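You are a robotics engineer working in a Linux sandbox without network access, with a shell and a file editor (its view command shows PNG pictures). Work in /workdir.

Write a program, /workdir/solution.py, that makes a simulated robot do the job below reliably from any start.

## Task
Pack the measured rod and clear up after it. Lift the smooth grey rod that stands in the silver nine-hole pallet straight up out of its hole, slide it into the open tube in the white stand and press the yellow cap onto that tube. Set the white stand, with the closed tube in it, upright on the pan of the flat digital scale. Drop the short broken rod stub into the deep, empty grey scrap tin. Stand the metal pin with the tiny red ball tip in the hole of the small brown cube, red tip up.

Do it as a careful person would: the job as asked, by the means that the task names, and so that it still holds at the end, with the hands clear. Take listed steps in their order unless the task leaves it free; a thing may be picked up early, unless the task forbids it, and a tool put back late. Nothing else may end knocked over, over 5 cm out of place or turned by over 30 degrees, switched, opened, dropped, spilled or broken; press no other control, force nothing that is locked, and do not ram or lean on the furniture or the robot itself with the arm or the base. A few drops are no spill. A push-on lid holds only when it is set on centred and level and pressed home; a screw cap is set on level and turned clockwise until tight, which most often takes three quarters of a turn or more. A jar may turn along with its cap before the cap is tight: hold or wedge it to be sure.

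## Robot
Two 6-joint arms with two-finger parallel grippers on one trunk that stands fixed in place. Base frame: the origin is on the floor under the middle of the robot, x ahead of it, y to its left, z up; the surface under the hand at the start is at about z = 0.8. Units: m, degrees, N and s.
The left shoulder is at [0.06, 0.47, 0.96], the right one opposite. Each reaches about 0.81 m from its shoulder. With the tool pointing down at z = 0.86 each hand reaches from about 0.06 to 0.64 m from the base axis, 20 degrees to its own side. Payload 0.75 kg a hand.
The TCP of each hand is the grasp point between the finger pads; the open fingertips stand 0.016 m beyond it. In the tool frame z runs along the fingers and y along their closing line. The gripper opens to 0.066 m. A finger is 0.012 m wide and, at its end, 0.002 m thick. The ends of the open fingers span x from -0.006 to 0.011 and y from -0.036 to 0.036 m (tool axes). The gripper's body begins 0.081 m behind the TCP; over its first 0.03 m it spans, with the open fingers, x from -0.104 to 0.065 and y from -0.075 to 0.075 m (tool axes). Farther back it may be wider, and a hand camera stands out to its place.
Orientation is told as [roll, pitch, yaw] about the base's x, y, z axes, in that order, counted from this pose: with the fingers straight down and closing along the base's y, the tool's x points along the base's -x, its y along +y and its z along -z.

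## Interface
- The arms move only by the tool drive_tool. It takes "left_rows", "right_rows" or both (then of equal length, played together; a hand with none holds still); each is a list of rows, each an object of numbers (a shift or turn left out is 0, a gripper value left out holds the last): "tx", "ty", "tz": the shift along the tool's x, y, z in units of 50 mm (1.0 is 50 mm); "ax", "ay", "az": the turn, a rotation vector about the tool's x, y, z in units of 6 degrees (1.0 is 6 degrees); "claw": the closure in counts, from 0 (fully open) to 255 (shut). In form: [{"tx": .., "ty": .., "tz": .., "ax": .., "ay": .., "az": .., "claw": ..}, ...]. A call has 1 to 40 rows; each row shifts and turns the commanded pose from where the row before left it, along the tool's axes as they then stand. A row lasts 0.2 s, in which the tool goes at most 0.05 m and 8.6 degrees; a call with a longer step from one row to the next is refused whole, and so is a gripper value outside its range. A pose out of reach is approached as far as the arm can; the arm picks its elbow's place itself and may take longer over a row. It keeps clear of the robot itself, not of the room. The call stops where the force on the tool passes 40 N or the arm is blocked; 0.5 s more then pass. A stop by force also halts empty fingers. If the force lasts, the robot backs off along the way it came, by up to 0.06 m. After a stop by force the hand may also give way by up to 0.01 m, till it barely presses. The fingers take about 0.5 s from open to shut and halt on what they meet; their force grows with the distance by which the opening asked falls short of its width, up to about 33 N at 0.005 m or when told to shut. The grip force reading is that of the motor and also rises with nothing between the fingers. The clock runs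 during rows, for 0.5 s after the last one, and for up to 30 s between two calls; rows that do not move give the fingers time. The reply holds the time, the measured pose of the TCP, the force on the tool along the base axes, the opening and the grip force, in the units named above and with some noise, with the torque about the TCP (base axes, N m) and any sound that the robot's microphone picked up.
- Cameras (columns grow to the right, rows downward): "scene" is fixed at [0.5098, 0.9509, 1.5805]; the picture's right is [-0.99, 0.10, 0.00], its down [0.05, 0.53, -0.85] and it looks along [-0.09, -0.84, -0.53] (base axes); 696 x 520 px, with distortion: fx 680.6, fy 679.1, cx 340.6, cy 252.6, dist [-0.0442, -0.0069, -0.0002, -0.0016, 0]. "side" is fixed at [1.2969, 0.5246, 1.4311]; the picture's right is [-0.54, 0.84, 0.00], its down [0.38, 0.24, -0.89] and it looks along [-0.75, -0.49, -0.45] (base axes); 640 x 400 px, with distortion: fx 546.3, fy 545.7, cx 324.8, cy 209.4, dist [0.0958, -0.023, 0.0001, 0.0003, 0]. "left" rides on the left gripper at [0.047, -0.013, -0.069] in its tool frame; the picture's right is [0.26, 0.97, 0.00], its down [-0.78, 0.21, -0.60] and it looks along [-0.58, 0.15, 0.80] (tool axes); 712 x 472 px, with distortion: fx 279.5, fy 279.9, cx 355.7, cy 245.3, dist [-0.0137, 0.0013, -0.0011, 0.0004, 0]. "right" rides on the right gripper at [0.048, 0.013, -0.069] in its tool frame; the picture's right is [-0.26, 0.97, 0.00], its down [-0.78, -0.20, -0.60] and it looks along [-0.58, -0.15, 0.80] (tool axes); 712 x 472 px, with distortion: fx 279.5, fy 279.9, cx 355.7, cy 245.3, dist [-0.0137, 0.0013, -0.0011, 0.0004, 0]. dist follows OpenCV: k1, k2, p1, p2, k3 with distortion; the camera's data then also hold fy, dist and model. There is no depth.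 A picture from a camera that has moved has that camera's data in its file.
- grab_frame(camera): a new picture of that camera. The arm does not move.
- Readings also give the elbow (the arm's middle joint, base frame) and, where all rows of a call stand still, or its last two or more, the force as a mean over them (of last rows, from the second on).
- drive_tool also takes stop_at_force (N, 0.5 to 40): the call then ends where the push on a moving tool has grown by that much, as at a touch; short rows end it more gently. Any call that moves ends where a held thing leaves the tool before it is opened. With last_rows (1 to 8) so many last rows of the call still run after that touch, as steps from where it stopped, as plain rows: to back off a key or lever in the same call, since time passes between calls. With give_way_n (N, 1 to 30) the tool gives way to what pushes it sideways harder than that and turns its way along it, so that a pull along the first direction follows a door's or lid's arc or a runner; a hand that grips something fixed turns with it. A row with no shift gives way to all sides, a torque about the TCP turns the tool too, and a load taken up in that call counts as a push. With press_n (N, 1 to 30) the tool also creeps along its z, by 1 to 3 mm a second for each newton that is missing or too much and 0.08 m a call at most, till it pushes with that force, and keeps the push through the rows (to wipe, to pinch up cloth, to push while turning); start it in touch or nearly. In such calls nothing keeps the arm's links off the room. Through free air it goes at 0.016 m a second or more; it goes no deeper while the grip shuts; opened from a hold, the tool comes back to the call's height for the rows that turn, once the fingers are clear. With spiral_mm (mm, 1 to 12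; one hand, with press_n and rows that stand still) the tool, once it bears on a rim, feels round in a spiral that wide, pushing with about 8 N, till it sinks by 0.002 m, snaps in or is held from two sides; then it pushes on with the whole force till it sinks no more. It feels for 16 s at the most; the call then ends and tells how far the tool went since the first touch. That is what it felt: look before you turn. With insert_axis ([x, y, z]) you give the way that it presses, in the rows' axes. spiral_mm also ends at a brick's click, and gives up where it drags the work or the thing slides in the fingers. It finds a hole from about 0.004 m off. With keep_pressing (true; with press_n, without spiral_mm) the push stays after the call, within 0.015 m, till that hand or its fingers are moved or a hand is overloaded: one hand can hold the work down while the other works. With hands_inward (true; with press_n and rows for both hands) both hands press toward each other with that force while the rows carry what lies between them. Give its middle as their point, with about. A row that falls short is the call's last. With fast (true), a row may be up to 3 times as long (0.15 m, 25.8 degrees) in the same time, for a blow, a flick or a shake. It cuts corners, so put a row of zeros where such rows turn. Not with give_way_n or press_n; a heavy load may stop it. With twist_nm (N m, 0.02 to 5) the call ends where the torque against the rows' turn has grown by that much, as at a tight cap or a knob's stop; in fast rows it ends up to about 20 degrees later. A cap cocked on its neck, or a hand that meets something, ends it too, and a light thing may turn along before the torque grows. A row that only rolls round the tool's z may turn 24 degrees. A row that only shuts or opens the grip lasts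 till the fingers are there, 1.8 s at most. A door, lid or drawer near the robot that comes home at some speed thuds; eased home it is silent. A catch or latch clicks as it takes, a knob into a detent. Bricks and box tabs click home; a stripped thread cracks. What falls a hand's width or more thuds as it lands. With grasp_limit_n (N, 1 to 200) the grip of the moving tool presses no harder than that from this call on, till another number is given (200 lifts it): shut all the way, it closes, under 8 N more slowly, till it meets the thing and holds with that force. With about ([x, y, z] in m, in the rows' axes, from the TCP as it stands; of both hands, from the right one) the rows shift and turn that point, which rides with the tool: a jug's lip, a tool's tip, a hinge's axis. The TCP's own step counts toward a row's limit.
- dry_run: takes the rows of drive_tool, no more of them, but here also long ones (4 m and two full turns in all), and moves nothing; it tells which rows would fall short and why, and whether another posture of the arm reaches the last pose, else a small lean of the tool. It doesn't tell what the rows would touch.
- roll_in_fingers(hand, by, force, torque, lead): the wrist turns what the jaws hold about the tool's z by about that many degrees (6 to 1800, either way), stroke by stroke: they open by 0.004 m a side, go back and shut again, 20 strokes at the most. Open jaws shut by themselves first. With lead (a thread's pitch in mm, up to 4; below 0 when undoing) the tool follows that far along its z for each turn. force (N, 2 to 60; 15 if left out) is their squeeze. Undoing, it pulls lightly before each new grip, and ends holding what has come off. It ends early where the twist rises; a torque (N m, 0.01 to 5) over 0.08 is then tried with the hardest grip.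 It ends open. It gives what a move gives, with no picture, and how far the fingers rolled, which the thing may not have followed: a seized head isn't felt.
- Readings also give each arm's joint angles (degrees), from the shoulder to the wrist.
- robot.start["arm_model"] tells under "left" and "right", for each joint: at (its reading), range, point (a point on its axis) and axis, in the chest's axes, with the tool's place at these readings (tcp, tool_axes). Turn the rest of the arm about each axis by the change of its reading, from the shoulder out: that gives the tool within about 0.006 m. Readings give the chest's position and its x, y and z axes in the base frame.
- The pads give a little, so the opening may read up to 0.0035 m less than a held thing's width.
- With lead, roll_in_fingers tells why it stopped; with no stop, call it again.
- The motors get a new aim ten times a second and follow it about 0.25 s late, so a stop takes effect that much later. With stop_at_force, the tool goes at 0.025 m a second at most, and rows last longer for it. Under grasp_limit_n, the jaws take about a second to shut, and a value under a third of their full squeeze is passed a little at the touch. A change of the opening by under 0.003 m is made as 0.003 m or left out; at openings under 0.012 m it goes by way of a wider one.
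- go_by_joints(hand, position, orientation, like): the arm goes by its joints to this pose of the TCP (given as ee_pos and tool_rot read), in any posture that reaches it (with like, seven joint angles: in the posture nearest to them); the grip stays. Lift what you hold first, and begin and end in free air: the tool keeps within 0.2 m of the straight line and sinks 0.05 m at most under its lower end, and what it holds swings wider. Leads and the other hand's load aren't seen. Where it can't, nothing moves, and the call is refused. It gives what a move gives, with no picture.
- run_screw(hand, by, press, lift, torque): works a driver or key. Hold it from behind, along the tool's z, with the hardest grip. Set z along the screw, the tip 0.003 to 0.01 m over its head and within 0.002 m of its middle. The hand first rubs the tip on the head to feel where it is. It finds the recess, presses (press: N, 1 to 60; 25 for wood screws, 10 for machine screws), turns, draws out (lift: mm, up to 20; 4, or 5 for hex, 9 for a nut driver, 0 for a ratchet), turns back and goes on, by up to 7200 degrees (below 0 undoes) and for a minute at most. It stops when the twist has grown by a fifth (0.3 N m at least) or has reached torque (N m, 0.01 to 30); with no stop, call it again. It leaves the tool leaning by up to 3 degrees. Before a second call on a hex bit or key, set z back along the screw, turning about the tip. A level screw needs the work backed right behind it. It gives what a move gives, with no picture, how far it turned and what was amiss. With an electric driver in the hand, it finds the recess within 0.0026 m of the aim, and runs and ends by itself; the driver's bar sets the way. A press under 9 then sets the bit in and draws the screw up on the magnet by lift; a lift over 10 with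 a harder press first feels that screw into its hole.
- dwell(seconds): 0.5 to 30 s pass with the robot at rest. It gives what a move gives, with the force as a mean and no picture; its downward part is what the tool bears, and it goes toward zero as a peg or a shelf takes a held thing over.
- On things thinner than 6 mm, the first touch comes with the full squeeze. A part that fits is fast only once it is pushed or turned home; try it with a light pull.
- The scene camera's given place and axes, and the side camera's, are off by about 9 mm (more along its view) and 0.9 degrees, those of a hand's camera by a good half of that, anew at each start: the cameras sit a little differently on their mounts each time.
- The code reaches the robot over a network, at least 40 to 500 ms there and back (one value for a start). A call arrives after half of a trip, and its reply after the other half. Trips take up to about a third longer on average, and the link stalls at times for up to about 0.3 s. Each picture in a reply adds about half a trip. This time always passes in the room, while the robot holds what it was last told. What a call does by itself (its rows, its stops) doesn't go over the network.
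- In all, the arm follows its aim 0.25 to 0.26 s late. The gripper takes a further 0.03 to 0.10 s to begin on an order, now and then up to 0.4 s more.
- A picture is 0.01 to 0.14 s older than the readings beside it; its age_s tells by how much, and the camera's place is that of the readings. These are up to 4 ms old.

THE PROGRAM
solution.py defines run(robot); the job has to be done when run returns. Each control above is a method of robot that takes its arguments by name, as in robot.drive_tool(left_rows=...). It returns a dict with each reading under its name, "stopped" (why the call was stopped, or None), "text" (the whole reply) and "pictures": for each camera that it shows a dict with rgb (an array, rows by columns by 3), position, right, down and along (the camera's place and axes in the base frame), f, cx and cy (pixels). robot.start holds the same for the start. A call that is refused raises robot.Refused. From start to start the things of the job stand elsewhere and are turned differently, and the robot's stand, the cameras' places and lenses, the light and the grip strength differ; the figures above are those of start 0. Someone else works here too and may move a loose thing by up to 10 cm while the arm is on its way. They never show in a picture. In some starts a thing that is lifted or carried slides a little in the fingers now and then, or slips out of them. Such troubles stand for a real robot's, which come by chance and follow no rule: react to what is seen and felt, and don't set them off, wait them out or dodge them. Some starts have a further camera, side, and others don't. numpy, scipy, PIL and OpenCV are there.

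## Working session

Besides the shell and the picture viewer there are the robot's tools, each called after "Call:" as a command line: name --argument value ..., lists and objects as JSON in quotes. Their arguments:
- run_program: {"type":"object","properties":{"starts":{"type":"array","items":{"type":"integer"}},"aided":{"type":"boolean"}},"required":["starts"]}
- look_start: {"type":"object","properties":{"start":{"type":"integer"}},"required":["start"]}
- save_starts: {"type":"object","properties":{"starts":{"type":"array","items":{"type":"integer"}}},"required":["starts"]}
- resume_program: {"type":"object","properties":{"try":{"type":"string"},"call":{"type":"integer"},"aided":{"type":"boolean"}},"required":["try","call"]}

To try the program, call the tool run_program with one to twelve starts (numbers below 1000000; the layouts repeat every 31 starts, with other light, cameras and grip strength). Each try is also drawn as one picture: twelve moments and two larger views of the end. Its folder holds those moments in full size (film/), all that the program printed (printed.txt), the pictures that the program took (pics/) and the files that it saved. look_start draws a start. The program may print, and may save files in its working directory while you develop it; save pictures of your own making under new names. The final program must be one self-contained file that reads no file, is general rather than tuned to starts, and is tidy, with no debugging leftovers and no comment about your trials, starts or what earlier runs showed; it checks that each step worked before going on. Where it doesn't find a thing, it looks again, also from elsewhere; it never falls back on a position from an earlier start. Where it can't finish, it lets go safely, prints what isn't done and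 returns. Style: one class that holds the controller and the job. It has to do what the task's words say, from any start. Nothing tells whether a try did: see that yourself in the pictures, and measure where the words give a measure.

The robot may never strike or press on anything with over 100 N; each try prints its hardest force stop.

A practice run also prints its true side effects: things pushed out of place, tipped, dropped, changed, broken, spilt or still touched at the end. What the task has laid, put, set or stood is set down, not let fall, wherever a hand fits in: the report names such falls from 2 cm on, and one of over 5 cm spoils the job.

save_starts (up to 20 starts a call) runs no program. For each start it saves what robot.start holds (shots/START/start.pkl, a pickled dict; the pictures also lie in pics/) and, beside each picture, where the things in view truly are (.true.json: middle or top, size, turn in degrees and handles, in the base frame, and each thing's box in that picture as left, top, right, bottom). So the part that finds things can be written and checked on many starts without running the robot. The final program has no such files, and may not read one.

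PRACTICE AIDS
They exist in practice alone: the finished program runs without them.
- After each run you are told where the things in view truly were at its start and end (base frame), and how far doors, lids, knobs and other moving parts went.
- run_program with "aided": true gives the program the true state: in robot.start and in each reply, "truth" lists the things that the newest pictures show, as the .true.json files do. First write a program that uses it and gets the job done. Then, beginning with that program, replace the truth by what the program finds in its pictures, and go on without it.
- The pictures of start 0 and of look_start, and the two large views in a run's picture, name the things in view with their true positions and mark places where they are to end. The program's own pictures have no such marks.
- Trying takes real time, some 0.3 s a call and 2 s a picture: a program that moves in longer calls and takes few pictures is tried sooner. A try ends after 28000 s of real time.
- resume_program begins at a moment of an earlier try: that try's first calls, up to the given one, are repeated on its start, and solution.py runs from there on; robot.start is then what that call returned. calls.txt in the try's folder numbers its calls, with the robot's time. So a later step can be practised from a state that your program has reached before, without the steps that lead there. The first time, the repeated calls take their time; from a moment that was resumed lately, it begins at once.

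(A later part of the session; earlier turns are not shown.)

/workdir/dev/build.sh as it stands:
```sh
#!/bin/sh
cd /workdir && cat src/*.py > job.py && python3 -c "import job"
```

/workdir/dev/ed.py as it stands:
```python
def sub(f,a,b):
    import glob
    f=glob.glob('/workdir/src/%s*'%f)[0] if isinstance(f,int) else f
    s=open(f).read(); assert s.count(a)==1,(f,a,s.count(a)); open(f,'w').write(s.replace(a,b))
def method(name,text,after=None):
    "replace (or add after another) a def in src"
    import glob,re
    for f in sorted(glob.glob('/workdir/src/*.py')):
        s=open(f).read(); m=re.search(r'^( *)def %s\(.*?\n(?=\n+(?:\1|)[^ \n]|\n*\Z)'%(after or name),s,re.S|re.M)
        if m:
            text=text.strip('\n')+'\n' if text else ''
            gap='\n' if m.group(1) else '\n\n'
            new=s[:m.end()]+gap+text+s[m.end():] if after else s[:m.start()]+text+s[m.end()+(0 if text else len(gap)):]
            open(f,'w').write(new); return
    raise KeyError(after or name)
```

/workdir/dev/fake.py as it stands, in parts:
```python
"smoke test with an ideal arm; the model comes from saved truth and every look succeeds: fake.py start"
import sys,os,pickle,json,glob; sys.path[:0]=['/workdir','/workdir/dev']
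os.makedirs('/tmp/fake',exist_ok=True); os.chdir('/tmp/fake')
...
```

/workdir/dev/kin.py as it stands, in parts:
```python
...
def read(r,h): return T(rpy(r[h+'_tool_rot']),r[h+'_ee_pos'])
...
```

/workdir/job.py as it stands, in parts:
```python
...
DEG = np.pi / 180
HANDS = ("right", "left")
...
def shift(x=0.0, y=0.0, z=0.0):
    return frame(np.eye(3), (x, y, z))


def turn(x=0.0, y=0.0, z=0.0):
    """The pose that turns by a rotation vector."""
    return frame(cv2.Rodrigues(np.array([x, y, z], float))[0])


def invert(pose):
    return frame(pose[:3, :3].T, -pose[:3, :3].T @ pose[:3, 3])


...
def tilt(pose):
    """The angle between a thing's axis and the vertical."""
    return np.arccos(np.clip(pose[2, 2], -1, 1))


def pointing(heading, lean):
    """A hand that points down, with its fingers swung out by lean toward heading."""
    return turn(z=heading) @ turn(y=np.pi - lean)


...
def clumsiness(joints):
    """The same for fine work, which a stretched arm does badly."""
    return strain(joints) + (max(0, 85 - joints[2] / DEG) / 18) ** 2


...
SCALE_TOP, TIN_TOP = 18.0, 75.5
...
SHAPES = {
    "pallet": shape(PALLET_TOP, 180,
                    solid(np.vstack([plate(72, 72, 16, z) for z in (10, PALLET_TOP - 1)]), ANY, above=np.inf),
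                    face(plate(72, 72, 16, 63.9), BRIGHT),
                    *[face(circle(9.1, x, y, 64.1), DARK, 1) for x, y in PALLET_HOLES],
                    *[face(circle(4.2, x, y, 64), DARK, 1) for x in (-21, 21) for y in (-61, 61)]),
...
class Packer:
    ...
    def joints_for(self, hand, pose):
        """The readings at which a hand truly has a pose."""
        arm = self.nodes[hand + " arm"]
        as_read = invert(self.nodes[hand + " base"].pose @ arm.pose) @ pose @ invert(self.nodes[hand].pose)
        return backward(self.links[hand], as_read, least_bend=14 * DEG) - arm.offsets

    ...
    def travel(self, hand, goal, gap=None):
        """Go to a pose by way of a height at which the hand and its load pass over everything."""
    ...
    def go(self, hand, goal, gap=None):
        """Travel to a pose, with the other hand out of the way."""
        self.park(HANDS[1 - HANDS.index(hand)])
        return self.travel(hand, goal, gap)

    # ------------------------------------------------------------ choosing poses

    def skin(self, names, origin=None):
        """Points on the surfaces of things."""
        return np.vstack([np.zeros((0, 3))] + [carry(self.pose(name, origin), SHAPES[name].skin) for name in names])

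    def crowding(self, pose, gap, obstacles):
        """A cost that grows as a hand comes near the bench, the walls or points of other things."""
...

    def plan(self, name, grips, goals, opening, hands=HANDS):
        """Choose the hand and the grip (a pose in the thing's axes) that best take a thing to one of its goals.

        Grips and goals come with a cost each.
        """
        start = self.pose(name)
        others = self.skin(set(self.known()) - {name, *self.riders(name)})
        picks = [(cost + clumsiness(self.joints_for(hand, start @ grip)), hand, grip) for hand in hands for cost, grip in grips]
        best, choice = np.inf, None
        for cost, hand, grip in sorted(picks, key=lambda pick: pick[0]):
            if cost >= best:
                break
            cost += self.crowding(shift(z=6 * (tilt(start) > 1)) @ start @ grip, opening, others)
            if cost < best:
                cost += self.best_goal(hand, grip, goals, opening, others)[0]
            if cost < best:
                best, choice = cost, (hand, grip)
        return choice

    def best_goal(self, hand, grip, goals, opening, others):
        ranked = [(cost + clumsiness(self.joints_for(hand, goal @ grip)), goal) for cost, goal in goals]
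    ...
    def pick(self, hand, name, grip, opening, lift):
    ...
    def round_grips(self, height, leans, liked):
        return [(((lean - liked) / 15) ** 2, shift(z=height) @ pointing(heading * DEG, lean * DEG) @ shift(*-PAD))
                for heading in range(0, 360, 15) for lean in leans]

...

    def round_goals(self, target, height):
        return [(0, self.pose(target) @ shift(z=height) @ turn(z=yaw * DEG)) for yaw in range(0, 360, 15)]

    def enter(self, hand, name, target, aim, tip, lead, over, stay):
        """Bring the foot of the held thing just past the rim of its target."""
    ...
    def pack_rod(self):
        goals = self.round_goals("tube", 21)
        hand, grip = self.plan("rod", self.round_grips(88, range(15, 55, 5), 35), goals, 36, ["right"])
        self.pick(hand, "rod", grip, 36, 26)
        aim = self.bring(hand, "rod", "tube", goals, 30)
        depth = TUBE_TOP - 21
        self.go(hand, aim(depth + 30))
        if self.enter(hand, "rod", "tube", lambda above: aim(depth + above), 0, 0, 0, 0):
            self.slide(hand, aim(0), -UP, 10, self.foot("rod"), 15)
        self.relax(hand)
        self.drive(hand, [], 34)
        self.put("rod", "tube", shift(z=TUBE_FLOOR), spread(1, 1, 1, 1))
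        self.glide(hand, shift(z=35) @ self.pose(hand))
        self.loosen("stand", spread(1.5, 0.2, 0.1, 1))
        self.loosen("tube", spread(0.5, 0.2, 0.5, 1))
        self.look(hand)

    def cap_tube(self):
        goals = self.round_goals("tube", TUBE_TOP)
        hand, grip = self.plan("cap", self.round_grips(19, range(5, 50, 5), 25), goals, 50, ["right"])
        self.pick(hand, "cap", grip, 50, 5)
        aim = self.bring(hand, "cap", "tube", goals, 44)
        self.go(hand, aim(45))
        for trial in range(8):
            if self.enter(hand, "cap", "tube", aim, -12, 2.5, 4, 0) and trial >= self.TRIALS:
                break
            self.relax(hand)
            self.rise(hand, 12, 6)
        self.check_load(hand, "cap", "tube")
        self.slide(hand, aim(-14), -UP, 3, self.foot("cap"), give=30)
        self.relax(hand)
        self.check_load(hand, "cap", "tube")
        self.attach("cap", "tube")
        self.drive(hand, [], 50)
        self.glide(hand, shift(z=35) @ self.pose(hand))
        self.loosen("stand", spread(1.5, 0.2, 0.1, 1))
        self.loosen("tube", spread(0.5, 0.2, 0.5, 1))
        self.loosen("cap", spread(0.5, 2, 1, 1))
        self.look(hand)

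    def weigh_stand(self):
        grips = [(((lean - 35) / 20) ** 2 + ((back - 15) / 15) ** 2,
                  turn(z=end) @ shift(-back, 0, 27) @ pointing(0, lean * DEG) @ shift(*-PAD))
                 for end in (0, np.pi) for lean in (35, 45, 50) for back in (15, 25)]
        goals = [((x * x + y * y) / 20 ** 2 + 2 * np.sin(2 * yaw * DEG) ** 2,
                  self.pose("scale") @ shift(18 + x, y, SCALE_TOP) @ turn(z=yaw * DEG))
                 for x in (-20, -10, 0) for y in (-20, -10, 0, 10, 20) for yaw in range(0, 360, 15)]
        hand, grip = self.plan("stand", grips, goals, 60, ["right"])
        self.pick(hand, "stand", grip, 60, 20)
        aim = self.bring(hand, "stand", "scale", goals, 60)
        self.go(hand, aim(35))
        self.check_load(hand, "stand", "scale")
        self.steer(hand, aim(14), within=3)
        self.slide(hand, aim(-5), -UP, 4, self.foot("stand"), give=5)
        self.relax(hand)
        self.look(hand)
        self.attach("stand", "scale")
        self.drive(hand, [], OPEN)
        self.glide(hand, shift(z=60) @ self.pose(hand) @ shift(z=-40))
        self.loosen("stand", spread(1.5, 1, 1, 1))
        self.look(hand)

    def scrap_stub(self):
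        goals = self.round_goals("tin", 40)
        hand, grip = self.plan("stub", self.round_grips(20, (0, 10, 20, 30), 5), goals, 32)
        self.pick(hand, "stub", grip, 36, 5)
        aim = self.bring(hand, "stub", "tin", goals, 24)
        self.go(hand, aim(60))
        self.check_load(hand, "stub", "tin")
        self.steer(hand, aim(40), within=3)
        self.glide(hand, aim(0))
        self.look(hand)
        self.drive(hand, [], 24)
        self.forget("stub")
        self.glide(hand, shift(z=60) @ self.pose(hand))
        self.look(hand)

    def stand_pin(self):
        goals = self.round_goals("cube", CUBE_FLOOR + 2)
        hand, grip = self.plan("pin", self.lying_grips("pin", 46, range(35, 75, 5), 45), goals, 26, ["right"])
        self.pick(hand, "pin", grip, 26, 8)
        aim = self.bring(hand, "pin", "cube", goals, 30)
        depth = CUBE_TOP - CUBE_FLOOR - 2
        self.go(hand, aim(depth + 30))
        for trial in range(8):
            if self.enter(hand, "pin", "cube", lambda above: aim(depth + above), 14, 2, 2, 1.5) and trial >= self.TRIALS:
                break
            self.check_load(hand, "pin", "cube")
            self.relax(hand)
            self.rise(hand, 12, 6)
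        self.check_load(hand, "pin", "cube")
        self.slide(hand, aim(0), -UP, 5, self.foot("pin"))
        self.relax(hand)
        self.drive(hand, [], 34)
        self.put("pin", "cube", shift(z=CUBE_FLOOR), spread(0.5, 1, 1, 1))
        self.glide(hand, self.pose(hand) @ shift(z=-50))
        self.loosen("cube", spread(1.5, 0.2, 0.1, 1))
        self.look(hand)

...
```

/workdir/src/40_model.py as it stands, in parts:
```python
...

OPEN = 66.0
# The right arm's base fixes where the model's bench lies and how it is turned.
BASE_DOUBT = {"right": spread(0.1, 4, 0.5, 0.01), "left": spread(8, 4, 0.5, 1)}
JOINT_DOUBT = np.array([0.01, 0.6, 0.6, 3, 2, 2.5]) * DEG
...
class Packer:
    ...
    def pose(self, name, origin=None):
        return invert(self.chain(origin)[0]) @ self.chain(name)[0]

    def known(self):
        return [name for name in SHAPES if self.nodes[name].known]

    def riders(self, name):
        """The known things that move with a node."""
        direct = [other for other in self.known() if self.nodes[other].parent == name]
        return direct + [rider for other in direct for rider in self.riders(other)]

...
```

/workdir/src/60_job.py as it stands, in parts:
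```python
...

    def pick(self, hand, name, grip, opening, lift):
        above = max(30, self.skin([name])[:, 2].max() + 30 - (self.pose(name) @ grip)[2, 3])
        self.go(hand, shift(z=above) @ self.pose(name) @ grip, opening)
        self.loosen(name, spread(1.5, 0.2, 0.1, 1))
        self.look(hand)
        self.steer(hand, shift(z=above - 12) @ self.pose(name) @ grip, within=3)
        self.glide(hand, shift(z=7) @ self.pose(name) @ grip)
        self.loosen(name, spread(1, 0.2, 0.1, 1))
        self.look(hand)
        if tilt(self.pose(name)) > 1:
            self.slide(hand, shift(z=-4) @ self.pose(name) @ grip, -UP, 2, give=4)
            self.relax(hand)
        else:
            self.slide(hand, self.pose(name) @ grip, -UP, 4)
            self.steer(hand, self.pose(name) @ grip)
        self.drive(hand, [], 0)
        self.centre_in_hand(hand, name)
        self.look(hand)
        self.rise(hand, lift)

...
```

```bash
cd /workdir/dev; export OMP_NUM_THREADS=1; cat > /tmp/e.py <<'E'
import sys; sys.path.insert(0,'/workdir/dev')
from ed import *
method('plan','''
    def plan(self, name, grips, goals, opening, hands=HANDS):
        """Choose the hand and the grip (a pose in the thing's axes) that best take a thing to its place.

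        Grips come with a cost each, and so do the poses of the hand that goals gives for a grip.
        """
        start = self.pose(name)
        others = self.skin(set(self.known()) - {name, *self.riders(name)})
        picks = [(cost + clumsiness(self.joints_for(hand, start @ grip)), hand, grip) for hand in hands for cost, grip in grips]
        best, choice = np.inf, None
        for cost, hand, grip in sorted(picks, key=lambda pick: pick[0]):
            if cost >= best:
                break
            cost += self.crowding(shift(z=6 * (tilt(start) > 1)) @ start @ grip, opening, others)
            if cost < best:
                cost += self.best_goal(hand, goals(grip), SHAPES[name].width + 10, others)[0]
            if cost < best:
                best, choice = cost, (hand, grip)
        return choice
''')
method('best_goal','''
    def best_goal(self, hand, goals, opening, others):
        ranked = [(cost + clumsiness(self.joints_for(hand, goal)), goal) for cost, goal in goals]
        best = np.inf, None
        for cost, goal in sorted(ranked, key=lambda entry: entry[0]):
            if cost >= best[0]:
                break
            best = min(best, (cost + self.crowding(goal, opening, others), goal), key=lambda entry: entry[0])
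        return best
''')
method('bring','''
    def bring(self, hand, name, target, goals):
        others = self.skin(set(self.known()) - set(self.riders(hand)))
        goal = self.best_goal(hand, goals(self.pose(hand, name)), SHAPES[name].width + 10, others)[1]
        seat = invert(self.pose(target)) @ goal @ self.pose(name, hand)
        return lambda above: shift(z=above) @ self.pose(target) @ seat @ self.pose(hand, name)
''')
method('round_goals','''
    def round_goals(self, target, height):
        return lambda grip: [(0, self.pose(target) @ shift(z=height) @ turn(z=yaw * DEG) @ grip) for yaw in range(0, 360, 15)]
''')
sub(60,'self.bring(hand, "rod", "tube", goals, 30)','self.bring(hand, "rod", "tube", goals)')
sub(60,'self.bring(hand, "cap", "tube", goals, 44)','self.bring(hand, "cap", "tube", goals)')
sub(60,'self.bring(hand, "stand", "scale", goals, 60)','self.bring(hand, "stand", "scale", goals)')
sub(60,'self.bring(hand, "stub", "tin", goals, 24)','self.bring(hand, "stub", "tin", goals)')
sub(60,'self.bring(hand, "pin", "cube", goals, 30)','self.bring(hand, "pin", "cube", goals)')
sub(60,'''        goals = [((x * x + y * y) / 20 ** 2 + 2 * np.sin(2 * yaw * DEG) ** 2,
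                  self.pose("scale") @ shift(18 + x, y, SCALE_TOP) @ turn(z=yaw * DEG))
                 for x in (-20, -10, 0) for y in (-20, -10, 0, 10, 20) for yaw in range(0, 360, 15)]
''','''
        def goals(grip):
            pan = self.pose("scale") @ shift(18, 0, SCALE_TOP)
            return [((x * x + y * y) / 20 ** 2 + 2 * np.sin(2 * yaw * DEG) ** 2, pan @ shift(x, y) @ turn(z=yaw * DEG) @ grip)
                    for x in (-20, -10, 0) for y in (-20, -10, 0, 10, 20) for yaw in range(0, 360, 15)]

''')
sub(60,'''        goals = self.round_goals("tin", 40)
        hand, grip = self.plan("stub", self.round_grips(20, (0, 10, 20, 30), 5), goals, 32)
''','''        def goals(_):
            return [((height - 55) / 5, self.pose("tin") @ shift(z=height) @ pointing(heading * DEG, lean * DEG) @ shift(-2))
                    for height in (55, 65, 75) for heading in range(0, 360, 30) for lean in (0, 15, 30)]

        hand, grip = self.plan("stub", self.round_grips(20, range(0, 50, 9), 15), goals, 36)
''')
E
python3 /tmp/e.py && ./build.sh && for n in 7 11 23 27 13; do python3 fake.py $n; echo $n; grep "JOINTS\|END\|Error" /tmp/fake/log.txt | grep -v relax | uniq -f2 | tr -s ' ' | awk '{printf "%s ", substr($0, index($0,$3))} END{print ""}' | sed "s/[(',)]//g" | cut -c1-700; done
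```

```text
lf.plan("rod", self.round_grips(88, range(15, 55, 5), 35), goals, 36, ["right"])
    ^^^^^^^^^^
TypeError: cannot unpack non-iterable NoneType object

7
unpack non-iterable NoneType object t 0.0 cpu 1 
lf.plan("rod", self.round_grips(88, range(15, 55, 5), 35), goals, 36, ["right"])
    ^^^^^^^^^^
TypeError: cannot unpack non-iterable NoneType object

11
unpack non-iterable NoneType object t 0.0 cpu 1 
lf.plan("rod", self.round_grips(88, range(15, 55, 5), 35), goals, 36, ["right"])
    ^^^^^^^^^^
TypeError: cannot unpack non-iterable NoneType object

23
unpack non-iterable NoneType object t 0.0 cpu 1 
lf.plan("rod", self.round_grips(88, range(15, 55, 5), 35), goals, 36, ["right"])
    ^^^^^^^^^^
TypeError: cannot unpack non-iterable NoneType object

27
unpack non-iterable NoneType object t 0.0 cpu 1 
lf.plan("rod", self.round_grips(88, range(15, 55, 5), 35), goals, 36, ["right"])
    ^^^^^^^^^^
TypeError: cannot unpack non-iterable NoneType object

13
unpack non-iterable NoneType object t 0.0 cpu 1 
```

```bash
cd /workdir/dev; export OMP_NUM_THREADS=1; cat > /tmp/e.py <<'E'
import sys,re; sys.path.insert(0,'/workdir/dev')
from ed import *
f='/workdir/src/60_job.py'; s=open(f).read()
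s=s.replace('SHAPES[name].width + 10','OPENINGS[name]').replace('goals, opening, hands=HANDS','goals, hands=HANDS').replace('start @ grip, opening, others','start @ grip, OPENINGS[name], others')
s=re.sub(r'goals, \d\d(, \["right"\])?\)',r'goals\1)',s)
s=re.sub(r'grip, \d\d, (\d+)\)',r'grip, \1)',s).replace('name, grip, opening, lift','name, grip, lift').replace('self.pose(name) @ grip, opening)','self.pose(name) @ grip, OPENINGS[name])')
open(f,'w').write(s)
sub(40,'OPEN = 66.0\n','OPEN = 66.0\nOPENINGS = {"rod": 34.0, "cap": 48.0, "stand": 60.0, "stub": 30.0, "pin": 26.0}\n')
sub(50,'''        return self.travel(hand, goal, gap)

    # ---''','''        return any(self.travel(hand, goal, gap) for _ in range(3))

    # ---''')
E
python3 /tmp/e.py && ./build.sh && for n in 7 11 23 27 13; do python3 fake.py $n; echo $n; grep "JOINTS\|END\|Error" /tmp/fake/log.txt | grep -v relax | uniq -f2 | tr -s ' ' | awk '{printf "%s ", substr($0, index($0,$3))} END{print ""}' | sed "s/[(',)]//g" | cut -c1-700; done
```

```text
7
pick rod [ 34 23 86 -33 41 53] enter rod [36 38 57 -6 45 9] pick cap [ 57 46 74 -47 57 97] enter cap [36 41 65 -7 34 11] pick stand [ 47 47 72 -61 40 88] pick stub [-55 56 56 35 31 -49] pick pin [ 37 48 52 -20 96 -52] enter pin [ 64 47 74 -59 92 126] t 0.0 cpu 3 
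11
pick rod [ 23 14 98 21 37 -35] enter rod [ 35 30 69 8 47 -13] pick cap [ 58 39 82 -36 55 93] enter cap [ 35 36 70 7 45 -13] pick stand [ 49 40 83 -57 39 89] pick stub [-58 53 56 25 40 -43] pick pin [ 44 46 61 -28 102 -45] enter pin [ 63 41 74 -40 96 131] t 0.0 cpu 3 
23
pick rod [13 16 93 1 41 -2] enter rod [ 21 31 66 14 57 -29] pick cap [ 45 33 93 -38 52 98] enter cap [24 33 76 4 42 -9] pick stand [ 32 34 88 -35 32 58] pick stub [-59 59 49 35 36 -51] pick pin [ 31 42 71 -37 94 -52] enter pin [ 47 33 87 -37 88 132] t 0.0 cpu 3 
27
pick rod [ 6 -2 115 -4 42 8] enter rod [ 24 8 99 -13 51 30] pick cap [ 40 21 112 -22 58 128] enter cap [ 23 15 101 -11 46 29] pick stand [ 27 16 120 -53 19 75] pick stub [ 46 18 113 7 41 -34] pick pin [ 29 23 109 -43 81 -41] enter pin [ 43 13 117 -28 81 146] t 0.0 cpu 4 
13
pick rod [ 10 8 103 3 45 -7] enter rod [ 28 21 80 -13 57 33] pick cap [ 42 23 107 -27 46 90] enter cap [ 27 27 83 -11 53 32] pick stand [ 31 26 103 -42 26 65] pick stub [ 46 34 87 8 54 -49] pick pin [ 33 36 89 -43 92 -44] enter pin [ 42 22 101 -25 83 141] t 0.0 cpu 3 
```

Call:
run_program --starts '[7,13,22,27,0,11]' --aided true

```text
start 7: the program ran to its end; ended at 684 s after 477 calls; force stops 5, the hardest at 40 N; side effects: none; picture: runs/016_start7/film.png
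truly, at the start (base frame, m): carbide rod blank middle [0.569, -0.217, 0.894], turned -180.0 degrees; yellow cap packing tube top [0.6, -0.091, 0.809], turned -180.0 degrees; packing tube middle [0.6, -0.091, 0.85], turned -180.0 degrees; tube stand middle [0.6, -0.091, 0.82], turned -180.0 degrees; flat digital scale pan top [0.638, 0.059, 0.818], turned -90.0 degrees; broken rod stub middle [0.509, -0.059, 0.815], turned -53.0 degrees; carbide scrap tin middle [0.427, 0.215, 0.838], turned -166.0 degrees; ruby tipped master pin middle [0.505, -0.221, 0.869], turned -180.0 degrees; master pin stand bore top [0.42, -0.141, 0.808], turned -180.0 degrees; master pin stand middle [0.42, -0.141, 0.82], turned -180.0 degrees; aluminium rod pallet middle [0.532, -0.259, 0.833], turned -180.0 degrees; tube cap middle [0.47, -0.071, 0.814], turned -180.0 degrees; flat digital scale tare button middle [0.534, 0.004, 0.819], slid to -0.0 (shut 0.0, open 0.002); oil felt tin middle [0.43, 0.339, 0.808], turned -180.0 degrees; flat digital scale middle [0.62, 0.059, 0.809], turned -90.0 degrees
truly, at the end (base frame, m): carbide rod blank middle [0.634, -0.052, 0.805], turned -68.0 degrees; yellow cap packing tube top [0.601, 0.025, 0.827], turned -154.0 degrees; packing tube middle [0.601, 0.025, 0.868], turned -154.0 degrees; tube stand middle [0.601, 0.026, 0.838], turned -132.0 degrees; flat digital scale pan top [0.638, 0.059, 0.818], turned -90.0 degrees; broken rod stub middle [0.447, 0.215, 0.81], turned -89.0 degrees; carbide scrap tin middle [0.428, 0.215, 0.838], turned -166.0 degrees; ruby tipped master pin middle [0.418, -0.129, 0.852], turned 36.0 degrees; master pin stand bore top [0.418, -0.13, 0.808], turned -178.0 degrees; felt oiling block middle [0.44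, 0.459, 0.812], turned -165.0 degrees; rubber stamp middle [0.45, 0.55, 0.839], turned -100.0 degrees; oil felt tin middle [0.43, 0.339, 0.808], turned -180.0 degrees; aluminium rod pallet middle [0.532, -0.259, 0.833], turned -180.0 degrees; machine hatch door middle [0.44, -0.645, 1.366], slid to 0.0 (shut 0.0, open 0.37); chuck jaw middle [0.4, -0.807, 1.145], slid to -0.0 (shut 0.0, open 0.003); measuring spindle middle [0.4, -0.82, 1.124], turned to 0.0 degrees (shut 0.0, open 360.0)
truly, parts that move: flat digital scale tare button slides from 0 (shut) to 2 (open) mm: -0 at the start, -0 to -0 on the way, -0 at the end; ink pad lid turns from 0 (shut) to 180 (open) degrees: 180 at the start, 180 to 180 on the way, 180 at the end; machine hatch door slides from 0 (shut) to 370 (open) mm: 0 at the start, 0 to 0 on the way, 0 at the end; chuck jaw slides from 0 (shut) to 3 (open) mm: -0 at the start, -0 to -0 on the way, -0 at the end; measuring spindle turns from 0 (shut) to 360 (open) degrees: 0 at the start, 0 to 0 on the way, 0 at the end

start 13: the program ran to its end; ended at 479 s after 334 calls; force stops 0; side effects: none; picture: runs/016_start13/film.png
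truly, at the start (base frame, m): carbide rod blank middle [0.519, -0.385, 0.894], turned -180.0 degrees; yellow cap packing tube top [0.55, -0.258, 0.809], turned -180.0 degrees; packing tube middle [0.55, -0.258, 0.85], turned -180.0 degrees; tube stand middle [0.55, -0.258, 0.82], turned -180.0 degrees; flat digital scale pan top [0.588, -0.108, 0.818], turned -90.0 degrees; broken rod stub middle [0.391, -0.099, 0.815], turned 83.0 degrees; carbide scrap tin middle [0.383, -0.024, 0.838], turned -169.0 degrees; ruby tipped master pin middle [0.455, -0.389, 0.869], turned -180.0 degrees; master pin stand bore top [0.37, -0.308, 0.808], turned -180.0 degrees; rubber stamp middle [0.4, 0.55, 0.839], turned -100.0 degrees; bench brush middle [0.617, 0.497, 0.822], turned -160.0 degrees; felt oiling block middle [0.39, 0.292, 0.812], turned -165.0 degrees; ink pad lid middle [0.415, 0.677, 0.803], turned to 180.0 degrees (shut 0.0, open 180.0); machine hatch door middle [0.39, -0.645, 1.366], slid to 0.0 (shut 0.0, open 0.37); ink pad middle [0.415, 0.749, 0.807], turned -180.0 degrees; marker pen middle [0.65, 0.64, 0.809], turned -168.0 degrees
truly, at the end (base frame, m): carbide rod blank middle [0.591, -0.105, 0.878], turned -173.0 degrees; yellow cap packing tube top [0.591, -0.106, 0.827], turned -161.0 degrees; packing tube middle [0.591, -0.106, 0.868], turned -161.0 degrees; tube stand middle [0.591, -0.106, 0.838], turned -164.0 degrees; flat digital scale pan top [0.588, -0.108, 0.818], turned -90.0 degrees; broken rod stub middle [0.378, -0.008, 0.81], turned -4.0 degrees; carbide scrap tin middle [0.383, -0.023, 0.838], turned -169.0 degrees; ruby tipped master pin middle [0.376, -0.302, 0.852], turned -10.0 degrees; master pin stand bore top [0.375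, -0.302, 0.808], turned -179.0 degrees; rubber stamp middle [0.4, 0.55, 0.839], turned -100.0 degrees; master pin stand middle [0.375, -0.302, 0.82], turned -179.0 degrees; aluminium rod pallet middle [0.482, -0.427, 0.833], turned 180.0 degrees; felt oiling block middle [0.39, 0.292, 0.812], turned -165.0 degrees; machine hatch door middle [0.39, -0.645, 1.366], slid to 0.0 (shut 0.0, open 0.37); oil felt tin middle [0.38, 0.172, 0.808], turned -180.0 degrees; ink pad lid middle [0.415, 0.677, 0.803], turned to 180.0 degrees (shut 0.0, open 180.0)
truly, parts that move: ink pad lid turns from 0 (shut) to 180 (open) degrees: 180 at the start, 180 to 180 on the way, 180 at the end; machine hatch door slides from 0 (shut) to 370 (open) mm: 0 at the start, 0 to 0 on the way, 0 at the end; flat digital scale tare button slides from 0 (shut) to 2 (open) mm: -0 at the start, -0 to -0 on the way, -0 at the end

start 22: the program ran to its end; ended at 615 s after 451 calls; force stops 0; side effects: none; picture: runs/016_start22/film.png
truly, at the start (base frame, m): carbide rod blank middle [0.469, -0.26, 0.894], turned -180.0 degrees; yellow cap packing tube top [0.5, -0.134, 0.809], turned -180.0 degrees; packing tube middle [0.5, -0.134, 0.85], turned -180.0 degrees; tube stand middle [0.5, -0.134, 0.82], turned -180.0 degrees; flat digital scale pan top [0.538, 0.016, 0.818], turned -90.0 degrees; broken rod stub middle [0.372, -0.007, 0.815], turned 145.0 degrees; carbide scrap tin middle [0.338, 0.123, 0.838], turned 28.0 degrees; ruby tipped master pin middle [0.405, -0.264, 0.869], turned -180.0 degrees; master pin stand bore top [0.32, -0.184, 0.808], turned -180.0 degrees; aluminium rod pallet middle [0.432, -0.302, 0.833], turned -180.0 degrees;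 master pin stand middle [0.32, -0.184, 0.82], turned -180.0 degrees; tube cap middle [0.37, -0.114, 0.814], turned -180.0 degrees; flat digital scale tare button middle [0.434, -0.039, 0.819], slid to -0.0 (shut 0.0, open 0.002); oil felt tin middle [0.33, 0.296, 0.808], turned -180.0 degrees; flat digital scale middle [0.52, 0.016, 0.809], turned -90.0 degrees; felt oiling block middle [0.34, 0.416, 0.812], turned -165.0 degrees
truly, at the end (base frame, m): carbide rod blank middle [0.529, 0.007, 0.878], turned -138.0 degrees; yellow cap packing tube top [0.529, 0.007, 0.827], turned -108.0 degrees; packing tube middle [0.529, 0.007, 0.868], turned -108.0 degrees; tube stand middle [0.53, 0.007, 0.838], turned -105.0 degrees; flat digital scale pan top [0.538, 0.016, 0.818], turned -90.0 degrees; broken rod stub middle [0.338, 0.13, 0.819], turned 54.0 degrees; carbide scrap tin middle [0.338, 0.123, 0.838], turned 28.0 degrees; ruby tipped master pin middle [0.315, -0.084, 0.805], turned -157.0 degrees; master pin stand bore top [0.32, -0.184, 0.808], turned -180.0 degrees; rubber stamp middle [0.35, 0.5, 0.839], turned -100.0 degrees; felt oiling block middle [0.34, 0.416, 0.812], turned -165.0 degrees; aluminium rod pallet middle [0.433, -0.302, 0.833], turned 180.0 degrees; oil felt tin middle [0.33, 0.296, 0.808], turned -180.0 degrees; ink pad lid middle [0.365, 0.627, 0.803], turned to 180.0 degrees (shut 0.0, open 180.0); bench brush middle [0.567, 0.447, 0.822], turned -160.0 degrees; master pin stand middle [0.32, -0.184, 0.82], turned -180.0 degrees
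truly, parts that move: flat digital scale tare button slides from 0 (shut) to 2 (open) mm: -0 at the start, -0 to -0 on the way, -0 at the end; ink pad lid turns from 0 (shut) to 180 (open) degrees: 180 at the start, 180 to 180 on the way, 180 at the end; machine hatch door slides from 0 (shut) to 370 (open) mm: 0 at the start, 0 to 0 on the way, 0 at the end

start 27: the program ran to its end; ended at 584 s after 404 calls; force stops 0; side effects: none; picture: runs/016_start27/film.png
truly, at the start (base frame, m): carbide rod blank middle [0.469, -0.437, 0.894], turned -180.0 degrees; yellow cap packing tube top [0.5, -0.311, 0.809], turned -180.0 degrees; packing tube middle [0.5, -0.311, 0.85], turned -180.0 degrees; tube stand middle [0.5, -0.311, 0.82], turned -180.0 degrees; flat digital scale pan top [0.538, -0.161, 0.818], turned -90.0 degrees; broken rod stub middle [0.33, -0.171, 0.815], turned 180.0 degrees; carbide scrap tin middle [0.393, 0.002, 0.838], turned -131.0 degrees; ruby tipped master pin middle [0.405, -0.441, 0.869], turned -180.0 degrees; master pin stand bore top [0.32, -0.361, 0.808], turned -180.0 degrees; aluminium rod pallet middle [0.432, -0.479, 0.833], turned -180.0 degrees; machine hatch door middle [0.34, -0.645, 1.366], slid to 0.0 (shut 0.0, open 0.37); rubber stamp middle [0.35, 0.55, 0.839], turned -100.0 degrees; master pin stand middle [0.32, -0.361, 0.82], turned -180.0 degrees; bench brush middle [0.567, 0.497, 0.822], turned -160.0 degrees; chuck jaw middle [0.3, -0.807, 1.145], slid to -0.0 (shut 0.0, open 0.003); tube cap middle [0.37, -0.291, 0.814], turned -180.0 degrees
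truly, at the end (base frame, m): carbide rod blank middle [0.545, -0.163, 0.878], turned 153.0 degrees; yellow cap packing tube top [0.544, -0.162, 0.827], turned 159.0 degrees; packing tube middle [0.544, -0.162, 0.868], turned 159.0 degrees; tube stand middle [0.543, -0.162, 0.838], turned 180.0 degrees; flat digital scale pan top [0.538, -0.161, 0.818], turned -90.0 degrees; broken rod stub middle [0.393, 0.013, 0.819], turned -164.0 degrees; carbide scrap tin middle [0.393, 0.002, 0.838], turned -131.0 degrees; ruby tipped master pin middle [0.326, -0.356, 0.852], turned -12.0 degrees; master pin stand bore top [0.326, -0.356, 0.808], turned 179.0 degrees; master pin stand middle [0.326, -0.356, 0.82], turned 179.0 degrees; aluminium rod pallet middle [0.432, -0.479, 0.833], turned 180.0 degrees; rubber stamp middle [0.35, 0.55, 0.839], turned -100.0 degrees; felt oiling block middle [0.34, 0.239, 0.812], turned -165.0 degrees; bench brush middle [0.567, 0.497, 0.822], turned -160.0 degrees; machine hatch door middle [0.34, -0.645, 1.366], slid to 0.0 (shut 0.0, open 0.37); flat digital scale tare button middle [0.434, -0.216, 0.819], slid to -0.0 (shut 0.0, open 0.002)
truly, parts that move: machine hatch door slides from 0 (shut) to 370 (open) mm: 0 at the start, 0 to 0 on the way, 0 at the end; chuck jaw slides from 0 (shut) to 3 (open) mm: -0 at the start, -0 to -0 on the way, -0 at the end; flat digital scale tare button slides from 0 (shut) to 2 (open) mm: -0 at the start, -0 to -0 on the way, -0 at the end

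start 0: the program ran to its end; ended at 762 s after 482 calls; force stops 1, the hardest at 46 N; side effects: tube was pushed out of place; picture: runs/016_start0/film.png
truly, at the start (base frame, m): carbide rod blank middle [0.519, -0.22, 0.894], turned -180.0 degrees; yellow cap packing tube top [0.55, -0.094, 0.809], turned -180.0 degrees; packing tube middle [0.55, -0.094, 0.85], turned -180.0 degrees; tube stand middle [0.55, -0.094, 0.82], turned -180.0 degrees; flat digital scale pan top [0.588, 0.056, 0.818], turned -90.0 degrees; broken rod stub middle [0.432, -0.009, 0.815], turned -173.0 degrees; carbide scrap tin middle [0.396, 0.154, 0.838], turned 104.0 degrees; ruby tipped master pin middle [0.455, -0.224, 0.869], turned -180.0 degrees; master pin stand bore top [0.37, -0.144, 0.808], turned -180.0 degrees; master pin stand middle [0.37, -0.144, 0.82], turned -180.0 degrees; tube cap middle [0.42, -0.074, 0.814], turned -180.0 degrees; aluminium rod pallet middle [0.482, -0.262, 0.833], turned -180.0 degrees; flat digital scale tare button middle [0.484, 0.001, 0.819], slid to -0.0 (shut 0.0, open 0.002); oil felt tin middle [0.38, 0.336, 0.808], turned -180.0 degrees; flat digital scale middle [0.57, 0.056, 0.809], turned -90.0 degrees
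truly, at the end (base frame, m): carbide rod blank middle [0.565, -0.063, 0.835], turned 22.0 degrees; yellow cap packing tube top [0.572, 0.038, 0.821], turned -114.0 degrees; packing tube middle [0.572, 0.038, 0.862], turned -114.0 degrees; tube stand middle [0.535, -0.092, 0.82], turned 170.0 degrees; flat digital scale pan top [0.588, 0.056, 0.818], turned -90.0 degrees; broken rod stub middle [0.408, 0.151, 0.81], turned -97.0 degrees; carbide scrap tin middle [0.396, 0.154, 0.838], turned 104.0 degrees; ruby tipped master pin middle [0.398, -0.165, 0.855], turned 45.0 degrees; master pin stand bore top [0.371, -0.138, 0.808], turned 178.0 degrees; felt oiling block middle [0.39, 0.456, 0.812], turned -165.0 degrees; rubber stamp middle [0.4, 0.55, 0.839], turned -100.0 degrees; oil felt tin middle [0.38, 0.336, 0.808], turned -180.0 degrees; aluminium rod pallet middle [0.482, -0.262, 0.833], turned 180.0 degrees; machine hatch door middle [0.39, -0.645, 1.366], slid to 0.0 (shut 0.0, open 0.37); master pin stand middle [0.371, -0.138, 0.82], turned 178.0 degrees; bench brush middle [0.617, 0.497, 0.822], turned -160.0 degrees
truly, parts that move: flat digital scale tare button slides from 0 (shut) to 2 (open) mm: -0 at the start, -0 to -0 on the way, -0 at the end; ink pad lid turns from 0 (shut) to 180 (open) degrees: 180 at the start, 180 to 180 on the way, 180 at the end; machine hatch door slides from 0 (shut) to 370 (open) mm: 0 at the start, 0 to 0 on the way, 0 at the end

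start 11: the program ran to its end; ended at 679 s after 484 calls; force stops 0; side effects: none; picture: runs/016_start11/film.png
truly, at the start (base frame, m): carbide rod blank middle [0.519, -0.227, 0.894], turned 180.0 degrees; yellow cap packing tube top [0.55, -0.101, 0.809], turned 180.0 degrees; packing tube middle [0.55, -0.101, 0.85], turned 180.0 degrees; tube stand middle [0.55, -0.101, 0.82], turned 180.0 degrees; flat digital scale pan top [0.588, 0.049, 0.818], turned -90.0 degrees; broken rod stub middle [0.46, -0.063, 0.815], turned 162.0 degrees; carbide scrap tin middle [0.461, 0.222, 0.838], turned -2.0 degrees; ruby tipped master pin middle [0.455, -0.232, 0.869], turned 180.0 degrees; master pin stand bore top [0.37, -0.151, 0.808], turned 180.0 degrees; master pin stand middle [0.37, -0.151, 0.82], turned 180.0 degrees; aluminium rod pallet middle [0.482, -0.269, 0.833], turned 180.0 degrees; tube cap middle [0.42, -0.081, 0.814], turned 180.0 degrees; flat digital scale tare button middle [0.484, -0.006, 0.819], slid to -0.0 (shut 0.0, open 0.002); oil felt tin middle [0.38, 0.329, 0.808], turned 180.0 degrees; flat digital scale middle [0.57, 0.049, 0.809], turned -90.0 degrees
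truly, at the end (base frame, m): carbide rod blank middle [0.578, 0.04, 0.878], turned -110.0 degrees; yellow cap packing tube top [0.578, 0.039, 0.827], turned -144.0 degrees; packing tube middle [0.578, 0.039, 0.868], turned -144.0 degrees; tube stand middle [0.579, 0.039, 0.838], turned -135.0 degrees; flat digital scale pan top [0.588, 0.049, 0.818], turned -90.0 degrees; broken rod stub middle [0.476, 0.222, 0.81], turned -93.0 degrees; carbide scrap tin middle [0.461, 0.222, 0.838], turned -2.0 degrees; ruby tipped master pin middle [0.366, -0.217, 0.805], turned 15.0 degrees; master pin stand bore top [0.37, -0.15, 0.808], turned 180.0 degrees; felt oiling block middle [0.39, 0.449, 0.812], turned -165.0 degrees; oil felt tin middle [0.38, 0.329, 0.808], turned 180.0 degrees; aluminium rod pallet middle [0.482, -0.269, 0.833], turned 180.0 degrees; machine hatch door middle [0.39, -0.646, 1.366], slid to 0.0 (shut 0.0, open 0.37); master pin stand middle [0.37, -0.15, 0.82], turned 180.0 degrees; measuring spindle middle [0.35, -0.82, 1.124], turned to 0.0 degrees (shut 0.0, open 360.0); bench brush middle [0.617, 0.497, 0.822], turned -160.0 degrees
truly, parts that move: flat digital scale tare button slides from 0 (shut) to 2 (open) mm: -0 at the start, -0 to -0 on the way, -0 at the end; ink pad lid turns from 0 (shut) to 180 (open) degrees: 180 at the start, 180 to 180 on the way, 180 at the end; machine hatch door slides from 0 (shut) to 370 (open) mm: 0 at the start, 0 to 0 on the way, 0 at the end; measuring spindle turns from 0 (shut) to 360 (open) degrees: 0 at the start, 0 to 0 on the way, 0 at the end
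```

```bash
cd /workdir/runs; for s in 7 13 22 27 0 11; do echo "== $s"; grep -E "> (pack_rod|cap_tube|weigh|scrap|stand_pin)|< enter|NOTE|STOPPED" 016_start$s/log.txt | tr -s ' ' | cut -c1-70 | tr '\n' ';'; echo; done
```

```text
== 7
 38 > pack_rod; 72 < enter False ; 76 > cap_tube;108 < enter False ;133 < enter False ;158 < enter False ;183 < enter False ;210 < enter False ;234 < enter False ;258 < enter False ;282 < enter False ;324 > weigh_stand;339 STOPPED stopped in row 23 (right hand): the force on the tool pass;340 STOPPED stopped in row 4 (right hand): the force on the tool passe;341 STOPPED stopped in row 4 (right hand): the force on the tool passe;343 STOPPED stopped in row 4 (right hand): the force on the tool passe;344 STOPPED stopped in row 4 (right hand): the force on the tool passe;349 > scrap_stub;369 > stand_pin;400 < enter True ;422 < enter True ;444 < enter True ;465 < enter True ;
== 13
 40 > pack_rod; 70 < enter True ; 81 > cap_tube;107 < enter True ;126 < enter True ;146 < enter True ;165 < enter True ;169 NOTE heard snap;184 > weigh_stand;210 > scrap_stub;229 > stand_pin;263 < enter True ;283 < enter True ;302 < enter True ;323 < enter True ;
== 22
 40 > pack_rod; 70 < enter True ; 83 > cap_tube;115 < enter False ;136 < enter False ;159 < enter False ;181 < enter False ;202 < enter False ;223 < enter False ;244 < enter False ;266 < enter False ;289 > weigh_stand;315 > scrap_stub;338 > stand_pin;357 STOPPED stopped in row 8 (right hand): the held thing left the too;357 NOTE heard thud;374 < enter True ;395 < enter True ;417 < enter True ;440 < enter True ;
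== 27
 40 > pack_rod; 71 < enter True ; 83 > cap_tube;112 < enter False ;133 < enter False ;156 < enter True ;176 < enter True ;180 NOTE heard snap;194 > weigh_stand;221 > scrap_stub;242 > stand_pin;280 < enter True ;303 < enter True ;328 < enter True ;351 < enter False ;373 < enter False ;393 < enter True ;
== 0
 41 > pack_rod; 74 < enter True ; 83 > cap_tube;119 < enter False ;145 < enter False ;172 < enter False ;197 < enter False ;220 < enter False ;243 < enter False ;265 < enter False ;288 < enter False ;301 NOTE heard snap;316 > weigh_stand;325 STOPPED stopped in row 3 (right hand): the force on the tool passe;342 > scrap_stub;362 > stand_pin;398 < enter True ;422 < enter True ;441 < enter True ;471 < enter True ;
== 11
 41 > pack_rod; 71 < enter True ; 82 > cap_tube;114 < enter False ;138 < enter False ;162 < enter False ;184 < enter False ;207 < enter False ;230 < enter False ;254 < enter False ;277 < enter False ;317 > weigh_stand;343 > scrap_stub;365 > stand_pin;405 < enter False ;427 < enter True ;452 < enter True ;476 < enter True ;
```

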